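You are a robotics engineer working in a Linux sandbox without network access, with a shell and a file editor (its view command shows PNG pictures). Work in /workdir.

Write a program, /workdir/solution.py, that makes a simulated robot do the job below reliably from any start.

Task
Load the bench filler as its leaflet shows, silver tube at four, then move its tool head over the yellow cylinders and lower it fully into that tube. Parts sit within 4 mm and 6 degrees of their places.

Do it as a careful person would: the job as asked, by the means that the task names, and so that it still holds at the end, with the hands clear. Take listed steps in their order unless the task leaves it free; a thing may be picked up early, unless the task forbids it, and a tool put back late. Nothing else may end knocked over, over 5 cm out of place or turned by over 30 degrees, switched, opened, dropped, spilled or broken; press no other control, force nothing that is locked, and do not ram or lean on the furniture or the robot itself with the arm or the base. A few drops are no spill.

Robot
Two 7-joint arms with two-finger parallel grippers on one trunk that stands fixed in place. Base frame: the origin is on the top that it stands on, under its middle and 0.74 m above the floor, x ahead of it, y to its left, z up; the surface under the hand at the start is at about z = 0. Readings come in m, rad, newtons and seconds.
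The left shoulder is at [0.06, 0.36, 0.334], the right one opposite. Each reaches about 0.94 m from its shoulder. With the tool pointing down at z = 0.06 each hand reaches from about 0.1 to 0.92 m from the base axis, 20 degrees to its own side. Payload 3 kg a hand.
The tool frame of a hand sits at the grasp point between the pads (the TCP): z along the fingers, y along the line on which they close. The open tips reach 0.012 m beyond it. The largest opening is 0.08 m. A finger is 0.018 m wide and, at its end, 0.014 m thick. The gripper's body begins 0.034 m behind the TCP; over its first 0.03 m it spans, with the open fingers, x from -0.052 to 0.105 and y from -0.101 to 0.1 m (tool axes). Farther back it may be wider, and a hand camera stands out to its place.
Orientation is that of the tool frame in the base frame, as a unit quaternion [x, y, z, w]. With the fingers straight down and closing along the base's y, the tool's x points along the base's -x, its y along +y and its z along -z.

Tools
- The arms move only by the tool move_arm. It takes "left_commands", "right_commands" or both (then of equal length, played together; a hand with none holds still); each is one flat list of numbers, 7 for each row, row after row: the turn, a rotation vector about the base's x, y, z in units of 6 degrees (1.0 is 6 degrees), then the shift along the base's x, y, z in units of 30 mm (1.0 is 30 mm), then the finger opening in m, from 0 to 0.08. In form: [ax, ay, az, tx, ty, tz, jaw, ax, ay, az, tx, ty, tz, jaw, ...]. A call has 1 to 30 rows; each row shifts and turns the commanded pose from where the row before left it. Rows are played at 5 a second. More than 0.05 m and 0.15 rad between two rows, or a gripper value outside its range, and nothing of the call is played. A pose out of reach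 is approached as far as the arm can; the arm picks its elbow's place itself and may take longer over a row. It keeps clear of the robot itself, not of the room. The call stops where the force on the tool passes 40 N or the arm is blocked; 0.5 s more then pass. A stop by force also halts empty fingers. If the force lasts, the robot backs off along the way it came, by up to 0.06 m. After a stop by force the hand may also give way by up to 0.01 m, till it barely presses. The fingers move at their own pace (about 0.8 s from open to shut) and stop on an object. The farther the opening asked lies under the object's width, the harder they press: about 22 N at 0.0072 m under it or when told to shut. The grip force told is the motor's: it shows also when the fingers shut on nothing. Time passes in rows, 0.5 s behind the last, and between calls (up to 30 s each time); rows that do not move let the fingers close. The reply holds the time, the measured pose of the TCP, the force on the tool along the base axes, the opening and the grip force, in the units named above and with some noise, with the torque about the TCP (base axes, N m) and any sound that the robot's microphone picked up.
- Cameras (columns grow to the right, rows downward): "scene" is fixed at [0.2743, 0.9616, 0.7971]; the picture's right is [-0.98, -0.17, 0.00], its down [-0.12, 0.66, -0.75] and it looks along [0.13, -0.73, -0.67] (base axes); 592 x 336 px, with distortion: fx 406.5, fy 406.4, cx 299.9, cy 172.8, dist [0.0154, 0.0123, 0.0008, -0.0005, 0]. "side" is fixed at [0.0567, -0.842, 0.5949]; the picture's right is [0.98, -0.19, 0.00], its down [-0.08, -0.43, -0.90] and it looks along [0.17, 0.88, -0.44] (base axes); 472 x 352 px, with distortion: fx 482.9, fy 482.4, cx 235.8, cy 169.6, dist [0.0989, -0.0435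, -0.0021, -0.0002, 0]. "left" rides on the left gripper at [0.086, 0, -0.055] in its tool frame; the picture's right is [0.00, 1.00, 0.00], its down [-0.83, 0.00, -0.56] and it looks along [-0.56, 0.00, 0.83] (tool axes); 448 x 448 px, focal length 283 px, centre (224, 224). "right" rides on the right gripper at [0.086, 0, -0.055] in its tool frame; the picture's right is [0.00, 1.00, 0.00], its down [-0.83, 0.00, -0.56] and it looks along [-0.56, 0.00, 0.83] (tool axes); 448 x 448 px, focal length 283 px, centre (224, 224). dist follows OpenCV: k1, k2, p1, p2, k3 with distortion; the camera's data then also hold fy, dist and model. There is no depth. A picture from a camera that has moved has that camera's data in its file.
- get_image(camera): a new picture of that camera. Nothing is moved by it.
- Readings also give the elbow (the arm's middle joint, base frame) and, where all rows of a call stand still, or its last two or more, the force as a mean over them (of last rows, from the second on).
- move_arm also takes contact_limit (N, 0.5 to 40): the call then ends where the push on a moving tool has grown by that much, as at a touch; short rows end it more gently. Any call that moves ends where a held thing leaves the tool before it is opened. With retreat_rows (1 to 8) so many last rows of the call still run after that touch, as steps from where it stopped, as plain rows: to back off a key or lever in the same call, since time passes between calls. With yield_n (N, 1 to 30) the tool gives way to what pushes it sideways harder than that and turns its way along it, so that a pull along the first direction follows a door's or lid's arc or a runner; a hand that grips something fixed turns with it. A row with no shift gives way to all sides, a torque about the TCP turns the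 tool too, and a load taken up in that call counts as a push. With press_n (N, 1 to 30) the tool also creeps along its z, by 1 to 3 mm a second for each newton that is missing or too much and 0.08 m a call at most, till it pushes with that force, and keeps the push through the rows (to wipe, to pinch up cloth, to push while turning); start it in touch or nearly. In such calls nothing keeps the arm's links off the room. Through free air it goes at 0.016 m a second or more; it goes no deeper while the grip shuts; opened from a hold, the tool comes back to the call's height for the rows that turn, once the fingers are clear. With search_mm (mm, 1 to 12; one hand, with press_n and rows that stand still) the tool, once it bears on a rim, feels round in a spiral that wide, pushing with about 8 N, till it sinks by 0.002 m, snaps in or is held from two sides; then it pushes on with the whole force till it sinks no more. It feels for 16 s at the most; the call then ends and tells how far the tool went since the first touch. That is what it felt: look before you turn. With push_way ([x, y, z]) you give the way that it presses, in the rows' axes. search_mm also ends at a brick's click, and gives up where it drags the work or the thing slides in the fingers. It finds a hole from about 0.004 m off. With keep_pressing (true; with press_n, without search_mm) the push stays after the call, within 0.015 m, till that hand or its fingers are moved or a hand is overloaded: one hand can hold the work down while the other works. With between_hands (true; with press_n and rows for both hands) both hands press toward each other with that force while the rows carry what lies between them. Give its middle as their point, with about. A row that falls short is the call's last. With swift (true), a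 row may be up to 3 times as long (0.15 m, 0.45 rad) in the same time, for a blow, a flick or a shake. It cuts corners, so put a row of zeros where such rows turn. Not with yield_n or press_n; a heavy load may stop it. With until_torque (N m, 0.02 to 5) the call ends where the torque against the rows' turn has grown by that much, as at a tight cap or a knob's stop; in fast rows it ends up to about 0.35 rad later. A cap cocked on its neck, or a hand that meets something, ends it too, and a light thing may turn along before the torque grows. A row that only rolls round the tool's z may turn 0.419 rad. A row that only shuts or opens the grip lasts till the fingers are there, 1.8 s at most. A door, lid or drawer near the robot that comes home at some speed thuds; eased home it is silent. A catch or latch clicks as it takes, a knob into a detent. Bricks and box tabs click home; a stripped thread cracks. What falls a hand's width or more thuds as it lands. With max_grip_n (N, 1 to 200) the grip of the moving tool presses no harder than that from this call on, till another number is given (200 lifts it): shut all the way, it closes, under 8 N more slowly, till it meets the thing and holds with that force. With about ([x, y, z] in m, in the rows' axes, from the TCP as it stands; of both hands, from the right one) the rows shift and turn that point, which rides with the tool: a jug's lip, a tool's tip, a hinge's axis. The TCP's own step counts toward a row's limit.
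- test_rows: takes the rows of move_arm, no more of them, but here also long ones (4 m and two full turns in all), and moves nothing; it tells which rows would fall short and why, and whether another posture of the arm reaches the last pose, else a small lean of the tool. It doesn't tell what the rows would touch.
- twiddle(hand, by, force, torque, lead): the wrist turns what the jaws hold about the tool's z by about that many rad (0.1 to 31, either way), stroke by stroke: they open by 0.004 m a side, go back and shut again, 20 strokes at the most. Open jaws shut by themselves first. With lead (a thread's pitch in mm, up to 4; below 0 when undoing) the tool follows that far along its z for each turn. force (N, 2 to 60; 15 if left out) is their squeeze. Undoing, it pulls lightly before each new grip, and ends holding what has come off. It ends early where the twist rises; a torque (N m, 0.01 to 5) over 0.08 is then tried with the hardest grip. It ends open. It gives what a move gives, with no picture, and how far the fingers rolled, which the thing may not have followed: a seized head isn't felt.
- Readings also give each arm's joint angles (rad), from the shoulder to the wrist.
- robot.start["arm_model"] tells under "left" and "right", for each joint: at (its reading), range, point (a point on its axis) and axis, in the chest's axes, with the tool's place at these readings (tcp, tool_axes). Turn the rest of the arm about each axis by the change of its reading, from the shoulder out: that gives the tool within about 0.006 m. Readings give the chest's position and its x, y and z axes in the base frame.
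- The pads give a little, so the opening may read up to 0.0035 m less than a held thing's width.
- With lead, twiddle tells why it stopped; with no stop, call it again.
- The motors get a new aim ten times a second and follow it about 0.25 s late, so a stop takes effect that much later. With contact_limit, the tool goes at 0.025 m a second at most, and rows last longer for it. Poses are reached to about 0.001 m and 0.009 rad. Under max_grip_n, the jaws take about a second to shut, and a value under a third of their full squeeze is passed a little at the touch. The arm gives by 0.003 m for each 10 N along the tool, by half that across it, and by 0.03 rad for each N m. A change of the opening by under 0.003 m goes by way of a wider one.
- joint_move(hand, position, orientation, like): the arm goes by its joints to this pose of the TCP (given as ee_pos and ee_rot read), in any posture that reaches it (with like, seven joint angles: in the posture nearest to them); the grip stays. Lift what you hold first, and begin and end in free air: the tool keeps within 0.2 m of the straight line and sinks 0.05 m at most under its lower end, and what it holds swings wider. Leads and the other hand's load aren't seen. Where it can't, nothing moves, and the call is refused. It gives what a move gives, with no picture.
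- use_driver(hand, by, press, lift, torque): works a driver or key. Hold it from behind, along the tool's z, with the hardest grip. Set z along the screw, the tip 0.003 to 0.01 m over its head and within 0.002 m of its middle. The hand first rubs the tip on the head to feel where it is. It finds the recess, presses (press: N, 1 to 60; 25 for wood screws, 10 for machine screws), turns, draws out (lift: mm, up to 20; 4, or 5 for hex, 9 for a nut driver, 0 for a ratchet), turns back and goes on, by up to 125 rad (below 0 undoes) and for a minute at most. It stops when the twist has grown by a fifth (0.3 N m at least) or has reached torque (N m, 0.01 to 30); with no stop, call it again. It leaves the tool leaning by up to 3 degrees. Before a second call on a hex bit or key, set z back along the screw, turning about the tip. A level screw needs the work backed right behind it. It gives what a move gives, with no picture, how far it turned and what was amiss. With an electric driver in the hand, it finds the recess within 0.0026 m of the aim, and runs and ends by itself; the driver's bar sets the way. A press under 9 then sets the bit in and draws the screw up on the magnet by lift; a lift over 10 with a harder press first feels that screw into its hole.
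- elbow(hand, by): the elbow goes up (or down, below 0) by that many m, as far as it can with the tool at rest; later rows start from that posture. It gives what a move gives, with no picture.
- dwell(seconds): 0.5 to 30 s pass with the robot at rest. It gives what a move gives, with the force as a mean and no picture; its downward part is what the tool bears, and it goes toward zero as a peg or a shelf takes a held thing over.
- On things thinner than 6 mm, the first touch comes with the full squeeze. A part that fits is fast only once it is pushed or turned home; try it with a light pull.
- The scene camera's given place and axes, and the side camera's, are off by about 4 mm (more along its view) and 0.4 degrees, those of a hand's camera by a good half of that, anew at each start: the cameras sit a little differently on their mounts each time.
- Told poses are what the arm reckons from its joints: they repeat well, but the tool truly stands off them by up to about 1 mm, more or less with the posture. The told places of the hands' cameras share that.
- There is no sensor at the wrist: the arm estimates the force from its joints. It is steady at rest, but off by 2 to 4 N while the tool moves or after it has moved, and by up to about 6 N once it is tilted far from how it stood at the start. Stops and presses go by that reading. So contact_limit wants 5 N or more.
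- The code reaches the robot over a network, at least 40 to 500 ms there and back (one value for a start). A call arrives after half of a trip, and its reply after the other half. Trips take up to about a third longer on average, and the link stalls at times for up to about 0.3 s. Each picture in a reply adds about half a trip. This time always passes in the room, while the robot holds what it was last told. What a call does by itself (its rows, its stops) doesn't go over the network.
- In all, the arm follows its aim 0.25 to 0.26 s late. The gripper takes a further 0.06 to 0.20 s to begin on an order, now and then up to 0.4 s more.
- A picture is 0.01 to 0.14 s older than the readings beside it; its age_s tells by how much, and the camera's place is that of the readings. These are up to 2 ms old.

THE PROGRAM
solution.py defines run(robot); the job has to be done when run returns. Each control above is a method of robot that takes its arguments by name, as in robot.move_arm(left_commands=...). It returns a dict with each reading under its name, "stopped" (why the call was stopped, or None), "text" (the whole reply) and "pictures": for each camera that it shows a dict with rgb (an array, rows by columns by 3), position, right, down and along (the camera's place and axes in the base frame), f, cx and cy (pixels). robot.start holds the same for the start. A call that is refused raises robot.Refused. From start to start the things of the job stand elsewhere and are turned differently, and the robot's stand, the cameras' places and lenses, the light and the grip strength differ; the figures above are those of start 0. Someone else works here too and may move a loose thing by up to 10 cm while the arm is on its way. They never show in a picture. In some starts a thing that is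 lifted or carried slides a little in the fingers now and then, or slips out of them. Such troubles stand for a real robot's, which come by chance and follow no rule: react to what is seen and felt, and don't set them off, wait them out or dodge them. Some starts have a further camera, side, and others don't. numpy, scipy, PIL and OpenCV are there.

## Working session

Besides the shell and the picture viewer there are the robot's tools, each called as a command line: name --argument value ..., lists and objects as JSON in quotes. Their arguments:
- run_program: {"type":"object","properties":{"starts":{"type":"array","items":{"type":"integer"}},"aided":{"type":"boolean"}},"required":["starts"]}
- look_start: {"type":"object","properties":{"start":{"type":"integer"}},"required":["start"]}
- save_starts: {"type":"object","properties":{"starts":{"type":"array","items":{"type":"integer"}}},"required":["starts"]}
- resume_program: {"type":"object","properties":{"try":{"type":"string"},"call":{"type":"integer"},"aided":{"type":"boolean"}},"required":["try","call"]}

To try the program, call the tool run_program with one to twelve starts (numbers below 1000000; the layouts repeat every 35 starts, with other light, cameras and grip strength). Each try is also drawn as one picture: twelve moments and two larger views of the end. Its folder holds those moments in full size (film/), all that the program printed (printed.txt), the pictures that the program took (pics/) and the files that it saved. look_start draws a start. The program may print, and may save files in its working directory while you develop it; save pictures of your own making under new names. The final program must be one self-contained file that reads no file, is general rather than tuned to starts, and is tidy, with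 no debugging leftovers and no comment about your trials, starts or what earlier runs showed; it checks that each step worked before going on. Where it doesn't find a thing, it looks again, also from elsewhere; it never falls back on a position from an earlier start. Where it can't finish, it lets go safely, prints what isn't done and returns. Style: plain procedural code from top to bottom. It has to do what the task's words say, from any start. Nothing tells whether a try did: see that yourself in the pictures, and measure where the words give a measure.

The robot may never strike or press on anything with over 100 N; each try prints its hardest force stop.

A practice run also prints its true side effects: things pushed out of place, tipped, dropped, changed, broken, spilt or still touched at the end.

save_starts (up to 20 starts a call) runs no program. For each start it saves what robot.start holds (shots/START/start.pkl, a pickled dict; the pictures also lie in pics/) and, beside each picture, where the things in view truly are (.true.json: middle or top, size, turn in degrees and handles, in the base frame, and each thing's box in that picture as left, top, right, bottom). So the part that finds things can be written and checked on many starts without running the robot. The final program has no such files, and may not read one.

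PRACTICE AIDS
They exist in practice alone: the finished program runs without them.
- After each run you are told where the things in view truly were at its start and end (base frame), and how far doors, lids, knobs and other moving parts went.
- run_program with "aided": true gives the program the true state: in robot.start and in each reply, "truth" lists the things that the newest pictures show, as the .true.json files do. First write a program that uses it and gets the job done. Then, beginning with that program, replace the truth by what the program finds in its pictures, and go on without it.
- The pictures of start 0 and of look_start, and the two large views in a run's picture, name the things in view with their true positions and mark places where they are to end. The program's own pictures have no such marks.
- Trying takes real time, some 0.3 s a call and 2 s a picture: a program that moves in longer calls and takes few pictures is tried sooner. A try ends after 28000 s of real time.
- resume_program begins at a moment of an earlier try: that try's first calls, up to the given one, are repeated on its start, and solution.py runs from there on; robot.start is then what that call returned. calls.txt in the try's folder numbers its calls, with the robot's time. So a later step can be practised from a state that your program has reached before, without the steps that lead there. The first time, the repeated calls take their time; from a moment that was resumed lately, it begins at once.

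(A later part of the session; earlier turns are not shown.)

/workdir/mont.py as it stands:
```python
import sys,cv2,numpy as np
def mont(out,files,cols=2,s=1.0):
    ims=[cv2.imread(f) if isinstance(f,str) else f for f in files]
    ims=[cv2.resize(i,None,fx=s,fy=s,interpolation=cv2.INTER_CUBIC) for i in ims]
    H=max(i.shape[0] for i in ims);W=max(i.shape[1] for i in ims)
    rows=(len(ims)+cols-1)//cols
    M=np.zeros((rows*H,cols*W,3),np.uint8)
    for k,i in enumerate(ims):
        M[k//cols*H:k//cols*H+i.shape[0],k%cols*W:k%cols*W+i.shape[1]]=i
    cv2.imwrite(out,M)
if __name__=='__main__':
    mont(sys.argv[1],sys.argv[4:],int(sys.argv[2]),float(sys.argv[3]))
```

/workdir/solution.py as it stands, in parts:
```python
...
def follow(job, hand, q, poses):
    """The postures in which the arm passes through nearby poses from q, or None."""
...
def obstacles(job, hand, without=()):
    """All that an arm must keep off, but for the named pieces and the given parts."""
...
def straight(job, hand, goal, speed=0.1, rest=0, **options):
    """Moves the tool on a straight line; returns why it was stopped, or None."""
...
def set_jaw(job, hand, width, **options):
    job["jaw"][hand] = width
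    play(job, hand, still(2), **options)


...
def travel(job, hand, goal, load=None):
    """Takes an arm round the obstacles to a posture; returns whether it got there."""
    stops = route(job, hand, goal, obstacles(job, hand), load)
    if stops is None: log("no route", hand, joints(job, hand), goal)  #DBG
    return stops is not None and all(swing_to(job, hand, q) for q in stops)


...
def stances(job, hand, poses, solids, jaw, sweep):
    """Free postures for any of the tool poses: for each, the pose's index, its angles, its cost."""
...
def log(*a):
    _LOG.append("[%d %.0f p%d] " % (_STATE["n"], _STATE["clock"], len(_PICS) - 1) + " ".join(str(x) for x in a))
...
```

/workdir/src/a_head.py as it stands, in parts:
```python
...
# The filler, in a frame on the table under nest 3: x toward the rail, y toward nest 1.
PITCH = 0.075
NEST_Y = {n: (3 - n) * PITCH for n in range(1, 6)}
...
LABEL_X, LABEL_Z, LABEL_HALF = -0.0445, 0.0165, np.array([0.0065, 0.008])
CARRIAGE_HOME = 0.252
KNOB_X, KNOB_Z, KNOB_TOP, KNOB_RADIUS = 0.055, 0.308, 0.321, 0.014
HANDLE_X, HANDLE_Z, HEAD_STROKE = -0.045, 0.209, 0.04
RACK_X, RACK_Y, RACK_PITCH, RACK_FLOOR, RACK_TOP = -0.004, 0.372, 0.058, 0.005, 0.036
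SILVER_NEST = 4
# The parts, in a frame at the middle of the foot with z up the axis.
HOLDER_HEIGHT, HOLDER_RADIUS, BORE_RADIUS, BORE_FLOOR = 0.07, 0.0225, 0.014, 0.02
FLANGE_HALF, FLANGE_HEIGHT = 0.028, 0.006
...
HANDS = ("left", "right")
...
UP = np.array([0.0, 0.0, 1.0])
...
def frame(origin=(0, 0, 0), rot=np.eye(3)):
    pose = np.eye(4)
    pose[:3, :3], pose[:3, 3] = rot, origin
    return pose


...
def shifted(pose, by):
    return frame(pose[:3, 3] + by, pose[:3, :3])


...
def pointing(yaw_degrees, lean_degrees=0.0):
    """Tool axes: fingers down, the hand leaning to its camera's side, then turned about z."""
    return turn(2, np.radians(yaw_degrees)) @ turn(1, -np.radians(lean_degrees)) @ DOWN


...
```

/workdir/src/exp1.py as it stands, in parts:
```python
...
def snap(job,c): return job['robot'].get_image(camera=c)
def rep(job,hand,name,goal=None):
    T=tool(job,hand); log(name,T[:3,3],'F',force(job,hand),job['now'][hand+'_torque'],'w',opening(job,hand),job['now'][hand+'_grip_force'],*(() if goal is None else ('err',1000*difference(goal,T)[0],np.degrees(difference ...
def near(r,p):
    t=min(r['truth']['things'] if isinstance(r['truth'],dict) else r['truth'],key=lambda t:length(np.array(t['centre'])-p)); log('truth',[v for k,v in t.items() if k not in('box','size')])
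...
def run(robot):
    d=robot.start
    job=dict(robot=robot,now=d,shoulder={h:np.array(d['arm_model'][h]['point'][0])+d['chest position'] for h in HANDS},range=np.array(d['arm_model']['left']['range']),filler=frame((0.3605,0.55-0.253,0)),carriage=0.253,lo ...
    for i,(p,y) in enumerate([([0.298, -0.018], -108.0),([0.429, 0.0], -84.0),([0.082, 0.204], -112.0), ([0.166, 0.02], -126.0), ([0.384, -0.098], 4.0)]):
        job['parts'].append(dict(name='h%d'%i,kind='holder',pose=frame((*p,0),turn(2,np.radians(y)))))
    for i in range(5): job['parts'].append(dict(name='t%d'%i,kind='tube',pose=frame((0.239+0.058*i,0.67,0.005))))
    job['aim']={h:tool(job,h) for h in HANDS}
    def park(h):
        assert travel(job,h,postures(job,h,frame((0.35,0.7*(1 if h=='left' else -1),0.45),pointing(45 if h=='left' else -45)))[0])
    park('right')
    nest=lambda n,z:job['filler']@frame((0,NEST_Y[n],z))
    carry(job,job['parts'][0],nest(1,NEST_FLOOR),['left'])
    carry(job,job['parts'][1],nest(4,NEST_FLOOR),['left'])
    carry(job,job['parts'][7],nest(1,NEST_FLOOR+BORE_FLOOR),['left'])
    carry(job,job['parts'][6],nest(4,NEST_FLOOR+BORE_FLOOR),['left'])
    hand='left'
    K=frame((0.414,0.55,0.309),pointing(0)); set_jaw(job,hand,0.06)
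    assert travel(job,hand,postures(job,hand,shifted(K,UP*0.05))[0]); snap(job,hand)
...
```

```bash
cd /workdir; cat $(ls -d runs/* | tail -1)/log.txt | grep -v -e ' jm ' -e settle -e '] at ' -e '] up ' -e '] t ' | sed 's/  */ /g' | cut -c1-150 
```

```text
[1 3 p-1] pick plan h0 left cost 2.52 lean -20 yaw 12 [ 1.15 0.35 -0.19 2.42 0.69 0.64 0.57]
[4 8 p0] truth ['small yellow cylinder', [0.298, -0.018, 0.035], -108.0, 0, [0.0, 0.07]]
[6 12 p0] shut [ 0.2983 -0.0178 0.0571] F [-0.2 -1.5 0.1] [0.02, -0.03, 0.01] w 0.0456 30.6 err [ 0.3 0.2 -0.9] [ 0.24 0.07 -0.03]
[7 12 p1] truth ['small yellow cylinder', [0.298, -0.018, 0.035], -108.0, 0, [0.0, 0.07]]
[8 14 p1] put plan cost 1.42 yaw -150 [ 1.34 0.46 -1.16 2.82 2.24 0.22 1.72]
[15 29 p1] hover [0.3601 0.447 0.0933] F [-0.5 -1.4 -1.7] [0.07, -0.01, -0.05] w 0.0456 30.9
[16 29 p2] truth ['small yellow cylinder', [0.36, 0.447, 0.071], 90.0, 1, [0.036, 0.106]]
[17 32 p2] TEXT move_arm stopped in row 6 (left hand): the force on the tool changed by as much as was asked; the commanded pose now lies on the row's
[17 32 p2] down [0.3609 0.4473 0.0737] F [ 0.6 -1.2 0.5] [0.1, 0.09, -0.01] w 0.0456 31.2 err [0.6235 0.5829 0.6 ] [-0.36 0.09 -0.07]
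[18 32 p3] truth ['small yellow cylinder', [0.361, 0.447, 0.051], 90.0, 0, [0.016, 0.086]]
[21 35 p4] truth ['small yellow cylinder', [0.361, 0.447, 0.051], 90.0, 0, [0.016, 0.086]]
[21 35 p4] pick plan h1 left cost 1.00 lean -10 yaw -159 [ 0.53 0.43 0.21 2.33 -0.69 0.39 -1.42]
[25 45 p5] truth ['small yellow cylinder', [0.429, 0.0, 0.035], -84.0, 0, [0.0, 0.07]]
[27 49 p5] shut [0.4287 0.0006 0.0579] F [ 0.1 -0.5 -0.8] [0.1, 0.18, -0.05] w 0.0439 30.9 err [-0.3 0.6 -0.1] [ 0.01 -0.04 0.17]
[28 49 p6] truth ['small yellow cylinder', [0.429, 0.001, 0.035], -84.0, 0, [0.0, 0.07]]
[29 51 p6] put plan cost 0.37 yaw -165 [ 0.07 0.09 0.16 2.87 -1.24 0.1 -1.42]
[34 58 p6] hover [0.3595 0.2225 0.0937] F [ 0.6 -2.3 -1.5] [0.19, 0.19, -0.17] w 0.0439 31.1
[35 58 p7] truth ['small yellow cylinder', [0.36, 0.223, 0.07], -90.0, 0, [0.035, 0.106]]
[36 60 p7] TEXT move_arm stopped in row 5 (left hand): the force on the tool changed by as much as was asked; the commanded pose now lies on the row's
[36 60 p7] down [0.3601 0.2227 0.0797] F [ 0. -1.2 -1.3] [0.2, 0.23, 0.02] w 0.0439 31.1 err [-0.1644 0.0719 5.8 ] [-0.06 -0.04 0.17]
[37 60 p8] truth ['small yellow cylinder', [0.36, 0.223, 0.057], -91.0, 1, [0.022, 0.093]]
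[40 64 p9] truth ['small yellow cylinder', [0.359, 0.222, 0.054], -91.0, 7, [0.016, 0.092]]
[40 64 p9] pick plan t2 left cost 2.39 lean 20 yaw -150 [ 0.96 -1.3 -1.67 2.28 -1.24 1.61 -2.56]
[45 73 p10] truth ['short black tube', [0.355, 0.67, 0.063], -90.0, 0, [0.005, 0.12]]
[47 76 p10] shut [0.3547 0.6701 0.1069] F [ 0.4 -1.4 0.2] [0.19, 0.08, -0.11] w 0.0248 31.3 err [-0.3 0.1 -0.1] [-0.05 0. -0.23]
[48 76 p11] truth ['short black tube', [0.355, 0.67, 0.063], -90.0, 0, [0.005, 0.12]]
[49 79 p11] put plan cost 0.74 yaw 135 [ 1.15 -0.88 -1.42 2.76 -1.18 1.34 -3.23]
[56 89 p11] hover [0.3601 0.4483 0.213 ] F [-0.8 -0.4 -2.3] [-0.04, 0.03, -0.02] w 0.0248 31.0
[57 89 p12] truth ['short black tube', [0.36, 0.448, 0.169], -165.0, 0, [0.111, 0.226]]
[58 94 p12] TEXT move_arm stopped in row 19 (left hand): the force on the tool changed by as much as was asked; the commanded pose now lies on the row
[58 94 p12] down [0.3602 0.4476 0.1298] F [ 0. -0.9 0.8] [0.15, -0.03, 0.08] w 0.0248 31.4 err [-0.3189 0.2843 -8.1 ] [0.24 0.07 0.16]
[59 94 p13] truth ['short black tube', [0.36, 0.448, 0.086], -165.0, 1, [0.028, 0.143]]
[62 97 p14] truth ['short black tube', [0.359, 0.448, 0.086], -165.0, 0, [0.028, 0.143]]
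[62 97 p14] pick plan t1 left cost 0.97 lean 20 yaw -30 [-0.34 0.07 -0.61 2.7 0.87 0.51 -2.26]
[67 107 p15] truth ['short silver tube', [0.297, 0.67, 0.063], -90.0, 0, [0.005, 0.12]]
[69 111 p15] shut [0.297 0.6701 0.1066] F [ 0.8 -1.1 -0.8] [-0.04, 0.2, -0.04] w 0.0248 31.1 err [ 0. 0.1 -0.4] [-0.14 0. 0.07]
[70 111 p16] truth ['short silver tube', [0.297, 0.67, 0.063], -90.0, 0, [0.005, 0.12]]
[71 113 p16] put plan cost 0.05 yaw -135 [ 0.33 -0.15 0.01 2.82 0.5 0.7 -2.44]
[78 125 p16] hover [0.3601 0.2221 0.2124] F [ 0.9 -1.2 -1.5] [0.02, 0.11, -0.15] w 0.0248 31.1
[79 125 p17] truth ['short silver tube', [0.36, 0.222, 0.168], 165.0, 0, [0.111, 0.226]]
[80 127 p17] TEXT move_arm stopped in row 6 (left hand): the force on the tool changed by as much as was asked; the commanded pose now lies on the row
[80 127 p17] down [0.3604 0.2217 0.192 ] F [ 0. -0.1 0.3] [-0.15, 0.03, 0.01] w 0.0248 31.3 err [-0.1966 -0.2741 54.4 ] [ 0.01 -0.17 -0.17]
[81 127 p18] truth ['short silver tube', [0.36, 0.222, 0.148], 165.0, 0, [0.09, 0.206]]
[84 131 p19] truth ['small yellow cylinder', [0.359, 0.222, 0.054], -89.0, 7, [0.016, 0.092]]
[90 142 p20] knob [0.4137 0.5499 0.3089] F [-0.4 -1.1 0.7] [0.02, 0.15, -0.08] w 0.0275 30.9 err [-0.3 -0.1 -0.1] [-0.11 -0.23 0. ]
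[92 143 p21] slide [0.4138 0.5405 0.3093] F [-0.8 1.5 0.8] [-0.2, 0.24, -0.09] w 0.0275 31.2 err [-0.2 0.5 0.3] [-0.11 -0.23 0.11]
[93 144 p21] slide [0.4139 0.53 0.3091] F [ 0.8 1. -0.5] [-0.22, 0.19, -0.14] w 0.0275 31.2 err [-0.1 0. 0.1] [-0.11 -0.23 0.11]
[94 146 p21] slide [0.4138 0.5206 0.309 ] F [ 0.2 1.1 -0.3] [0.07, 0.11, 0.09] w 0.0275 31.2 err [-0.2 0.6 0. ] [-0.11 -0.23 0.11]
[95 146 p21] slide [0.4139 0.5101 0.309 ] F [ 0.4 0.8 -1.2] [0.12, 0.08, -0.06] w 0.0275 31.0 err [-0.1 0.1 0. ] [-0.11 -0.23 0.11]
[96 148 p21] slide [0.4137 0.5005 0.309 ] F [-0.7 1.4 0.2] [0.04, 0.01, -0.02] w 0.0275 30.9 err [-0.3 0.5 0. ] [-0.11 -0.23 0.11]
[97 149 p21] slide [0.4138 0.4903 0.309 ] F [ 0.7 1. -0.1] [0.03, 0.21, -0.11] w 0.0275 30.3 err [-0.2 0.3 0. ] [-0.11 -0.23 0.11]
[98 150 p21] slide [0.4136 0.48 0.309 ] F [0.7 1.3 0.8] [-0.14, 0.07, -0.08] w 0.0275 30.7 err [-0.4 -0. 0. ] [-0.11 -0.23 0.11]
[99 151 p21] slide [0.4137 0.4702 0.3093] F [-0.7 0.4 0. ] [0.13, 0.0, -0.05] w 0.0275 30.8 err [-0.3 0.2 0.3] [-0.11 -0.23 0.11]
[100 152 p21] slide [0.4137 0.4601 0.3092] F [-1.3 0.6 0.5] [0.11, 0.26, 0.07] w 0.0275 31.2 err [-0.3 0.1 0.2] [-0.11 -0.23 0.11]
[101 153 p21] slide [0.4135 0.4494 0.3091] F [-2.2 -0.7 0.4] [0.18, 0.38, 0.11] w 0.0275 30.9 err [-0.5 -0.6 0.1] [-0.11 -0.23 0.11]
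[102 154 p21] TEXT move_arm None ['heard: click']
[102 154 p21] slide [0.4137 0.4404 0.3092] F [ 1.6 0.6 -0.8] [0.15, 0.21, -0.03] w 0.0275 31.3 err [-0.3 0.4 0.2] [ 0. -0.23 0.23]
[103 156 p21] TEXT move_arm None ['heard: click']
[103 156 p21] slide [0.4135 0.3496 0.3092] F [ 2.1 0.5 -0.5] [0.2, 0.32, 0.07] w 0.0275 31.3 err [-0.5 -0.4 0.2] [ 0. -0.23 0.34]
[104 159 p21] TEXT move_arm None ['heard: click']
[104 159 p21] slide [0.4137 0.2496 0.309 ] F [ 0. 0.6 -0.1] [0.21, 0.2, 0.07] w 0.0275 30.3 err [-0.3 -0.4 0. ] [ 0. -0.11 0.34]
[105 160 p21] slide [0.4136 0.2349 0.309 ] F [0.1 1. 0.3] [0.08, 0.14, -0.02] w 0.0275 30.2 err [-0.4 -0.1 0. ] [ 0. -0.11 0.34]
[106 161 p21] slide [0.4135 0.2302 0.309 ] F [-2.5 1.4 1.6] [0.03, 0.17, 0.08] w 0.0275 31.7 err [-0.5 0.2 0. ] [ 0. -0.11 0.34]
[107 162 p21] slide [0.4134 0.2256 0.3091] F [-3.5 0.8 0.5] [0.01, 0.01, 0.07] w 0.0275 30.6 err [-0.6 -0.4 0.1] [ 0. -0.11 0.34]
[108 163 p21] slide [0.4135 0.2209 0.3092] F [-2.5 0.1 0.2] [-0.12, 0.22, 0.05] w 0.0275 30.8 err [-0.5 -1.1 0.2] [ 0. -0.11 0.34]
[109 165 p21] TEXT move_arm None ['heard: click']
[111 166 p22] truth ['filler carriage', [0.415, 0.219, 0.182], [[0.414, 0.219, 0.308]], 'slides', [0.0, -1.0, 0.0], 0.3313, [0.0, 0.407]]
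[112 170 p22] []
[112 170 p22] Traceback (most recent call last):
 File "solution.py", line 717, in run
 _run(_Proxy(robot))
 ~~~~^^^^^^^^^^^^^^^
 File "solution.py", line 676, in run
 a=A[0]; G=H@frame((0,0,0),pointing(0,a[1])); set_jaw(job,hand,0.05)
 ~^^^
IndexError: list index out of range

[112 170 p22] cpu 6
```

```bash
cd /workdir; sed -i 's/^PITCH = 0.075/PITCH = 0.076/; s/^CARRIAGE_HOME = 0.252/CARRIAGE_HOME = 0.255/; s/0.07, 0.0225, 0.014, 0.02$/0.07, 0.0225, 0.014, 0.012/; s/KNOB_RADIUS = 0.055,/KNOB_RADIUS = 0.054,/; s/RACK_TOP = -0.004, 0.372/RACK_TOP = -0.005, 0.375/' src/a_head.py
python3 - <<'E'
s=open('src/exp1.py').read()
s=s.replace("0.3605,0.55-0.253","0.36,0.55-0.255").replace("carriage=0.253","carriage=-0.076,random=np.random.default_rng(0)")
a=s.index("    park('right')")
s=s[:a]+'''    job['parts']=[]
    best=[]
    for hand in HANDS:
        poses=[frame((0.305,0.219,0.22),pointing(yaw,lean))@frame((0,0,-0.014)) for yaw in range(0,360,15) for lean in (-35,-25,-15,0,15,25,35)]
        i,q,c=stances(job,hand,poses,obstacles(job,hand,['handle']),0,UP*0.03)
        if len(i): k=np.argmin(c); best.append((c[k],hand,poses[i[k]],q[k])); log(hand,c[k],i[k]//7*15,i[k]%7)
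    c,hand,G,q=min(best,key=lambda b:b[0])
    assert travel(job,hand,follow(job,hand,q,[shifted(G,UP*0.03)])[-1]); snap(job,hand); set_jaw(job,hand,0); snap(job,hand)
    for z in np.arange(-0.005,0.051,0.005):
        st=straight(job,hand,shifted(G,-UP*z),0.025,contact_limit=15); rep(job,hand,'lower %.3f'%z)
        if st: break
    r=snap(job,hand); near(r,np.array([.361,.223,.22]))
    straight(job,hand,shifted(G,UP*0.03));set_jaw(job,hand,0.08); robot.dwell(seconds=3); r=snap(job,hand); near(r,np.array([.361,.223,.22]))
'''
open('src/exp2.py','w').write(s)
E
cat src/{a_head,b_kin,c_move,d_plan,exp2,dbg}.py > solution.py
```

```text
(no output)
```

resume_program --try "runs/010_start3" --call 112 --aided true

```text
start 3: the program ran to its end; ended at 206 s after 23 calls; force stops 0; side effects: none; picture: runs/011_start3/film.png
truly, at the start (base frame, m): small yellow cylinder middle [0.082, 0.204, 0.035], turned -112.0 degrees; short black tube middle [0.239, 0.67, 0.063], turned -90.0 degrees; small yellow cylinder middle [0.166, 0.02, 0.035], turned -126.0 degrees; short black tube middle [0.471, 0.67, 0.063], turned -90.0 degrees; small yellow cylinder middle [0.298, -0.018, 0.035], turned -108.0 degrees; short black tube middle [0.355, 0.67, 0.063], turned -90.0 degrees; small yellow cylinder middle [0.384, -0.098, 0.035], turned 4.0 degrees; short silver tube middle [0.297, 0.67, 0.063], turned -90.0 degrees; small yellow cylinder middle [0.429, 0.0, 0.035], turned -84.0 degrees; short black tube middle [0.413, 0.67, 0.063], turned -90.0 degrees; filler tool head middle [0.361, 0.55, 0.249], slid to 0.0 (shut 0.0, open 0.04); filler carriage middle [0.415, 0.55, 0.182], slid to 0.0 (shut 0.0, open 0.407); filler leaflet middle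 [0.606, 0.164, 0.133], turned -88.0 degrees; hose chart middle [0.624, -0.44, 0.133], turned -90.0 degrees; yellow hose plug middle [0.375, -0.19, 0.008], turned -90.0 degrees; yellow hose plug middle [0.375, -0.27, 0.008], turned -90.0 degrees
truly, at the end (base frame, m): small yellow cylinder middle [0.082, 0.204, 0.035], turned -112.0 degrees; short black tube middle [0.239, 0.67, 0.063], turned -90.0 degrees; small yellow cylinder middle [0.166, 0.02, 0.035], turned -126.0 degrees; short black tube middle [0.471, 0.67, 0.063], turned -90.0 degrees; small yellow cylinder middle [0.36, 0.447, 0.051], turned 90.0 degrees; short black tube middle [0.359, 0.448, 0.086], turned -165.0 degrees; small yellow cylinder middle [0.384, -0.098, 0.035], turned 4.0 degrees; short silver tube middle [0.473, 0.197, 0.013], turned 3.0 degrees; small yellow cylinder middle [0.359, 0.222, 0.054], turned -89.0 degrees; short black tube middle [0.413, 0.67, 0.063], turned -90.0 degrees; filler tool head middle [0.361, 0.219, 0.209], slid to 0.04 (shut 0.0, open 0.04); filler carriage middle [0.415, 0.219, 0.182], slid to 0.3308 (shut 0.0, open 0.407); filler leaflet middle [0.607, 0.164, 0.133], turned -88.0 degrees
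truly, parts that move: filler tool head slides from 0 (shut) to 40 (open) mm: 0 at the start, 0 to 40 on the way, 40 at the end; filler carriage slides from 0 (shut) to 407 (open) mm: 0 at the start, 0 to 331.3 on the way, 330.8 at the end
```

```bash
cd /workdir; cat $(ls -d runs/* | tail -1)/log.txt | grep -v -e ' jm ' | sed 's/  */ /g' | cut -c1-170; python3 -c "
import pickle
from mont import mont
P=pickle.load(open('runs/010_start3/P.pkl','rb'));Q=pickle.load(open('runs/011_start3/P.pkl','rb'))
mont('v/a.png',[p['pic']['rgb'][::-1,::-1,::-1].copy() for p in [P[i] for i in (9,10,11,12,14,15,17,19,20)]+Q[:1]+Q[2:]],4,1)"
```

```text
[0 0 p-1] left 2.3158940890976356 180 0
[0 0 p-1] right 0.17744723842881888 180 1
[7 183 p1] lower -0.005 [0.2992 0.2181 0.2381] F [-1.3 0.5 0.5] [-0.15, -0.14, 0.07] w 0.0 24.4
[8 185 p1] lower 0.000 [0.299 0.2184 0.233 ] F [-0.7 0.9 0.3] [-0.2, -0.03, 0.08] w 0.0 24.0
[9 186 p1] lower 0.005 [0.2989 0.219 0.2296] F [-0.5 0.6 3.3] [-0.15, 0.05, 0.16] w 0.0 24.5
[10 187 p1] lower 0.010 [0.2983 0.2182 0.2229] F [-2.3 1.9 1.5] [-0.18, 0.06, 0.14] w 0.0 24.0
[11 188 p1] lower 0.015 [0.299 0.2179 0.219 ] F [-1.1 1.1 1.3] [-0.12, -0.04, 0.24] w 0.0 23.5
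[12 189 p1] lower 0.020 [0.2988 0.2181 0.2135] F [-0.2 0.4 1.8] [-0.05, -0.01, 0.21] w 0.0 23.7
[13 191 p1] lower 0.025 [0.2985 0.2181 0.2081] F [0. 1. 1.4] [-0.03, 0.03, 0.19] w 0.0 24.3
[14 192 p1] lower 0.030 [0.2988 0.2183 0.2031] F [-2.2 0.9 2. ] [-0.03, 0.12, 0.26] w 0.0 24.1
[15 193 p1] lower 0.035 [0.2992 0.2183 0.1988] F [-1.2 1.2 1.5] [-0.1, -0.1, 0.19] w 0.0 24.1
[16 194 p1] TEXT move_arm None ['heard: click']
[16 194 p1] lower 0.040 [0.2986 0.2181 0.1928] F [-1.5 -1. 0.4] [0.14, -0.14, 0.33] w 0.0 24.5
[17 196 p1] lower 0.045 [0.2988 0.2191 0.1926] F [-1.9 -4. 10.2] [0.06, -0.12, 0.27] w 0.0 24.1
[18 197 p1] lower 0.050 [0.2987 0.2194 0.1926] F [-1.1 -4.5 19.3] [-0.01, -0.08, 0.25] w 0.0 24.5
[19 197 p2] truth ['filler tool head', [0.361, 0.22, 0.209], [[0.314, 0.22, 0.169]], 'slides', [0.0, 0.0, -1.0], 0.04, [0.0, 0.04]]
[23 206 p3] truth ['filler tool head', [0.361, 0.219, 0.209], [[0.314, 0.219, 0.169]], 'slides', [0.0, 0.0, -1.0], 0.04, [0.0, 0.04]]
[23 206 p3] cpu 1
```

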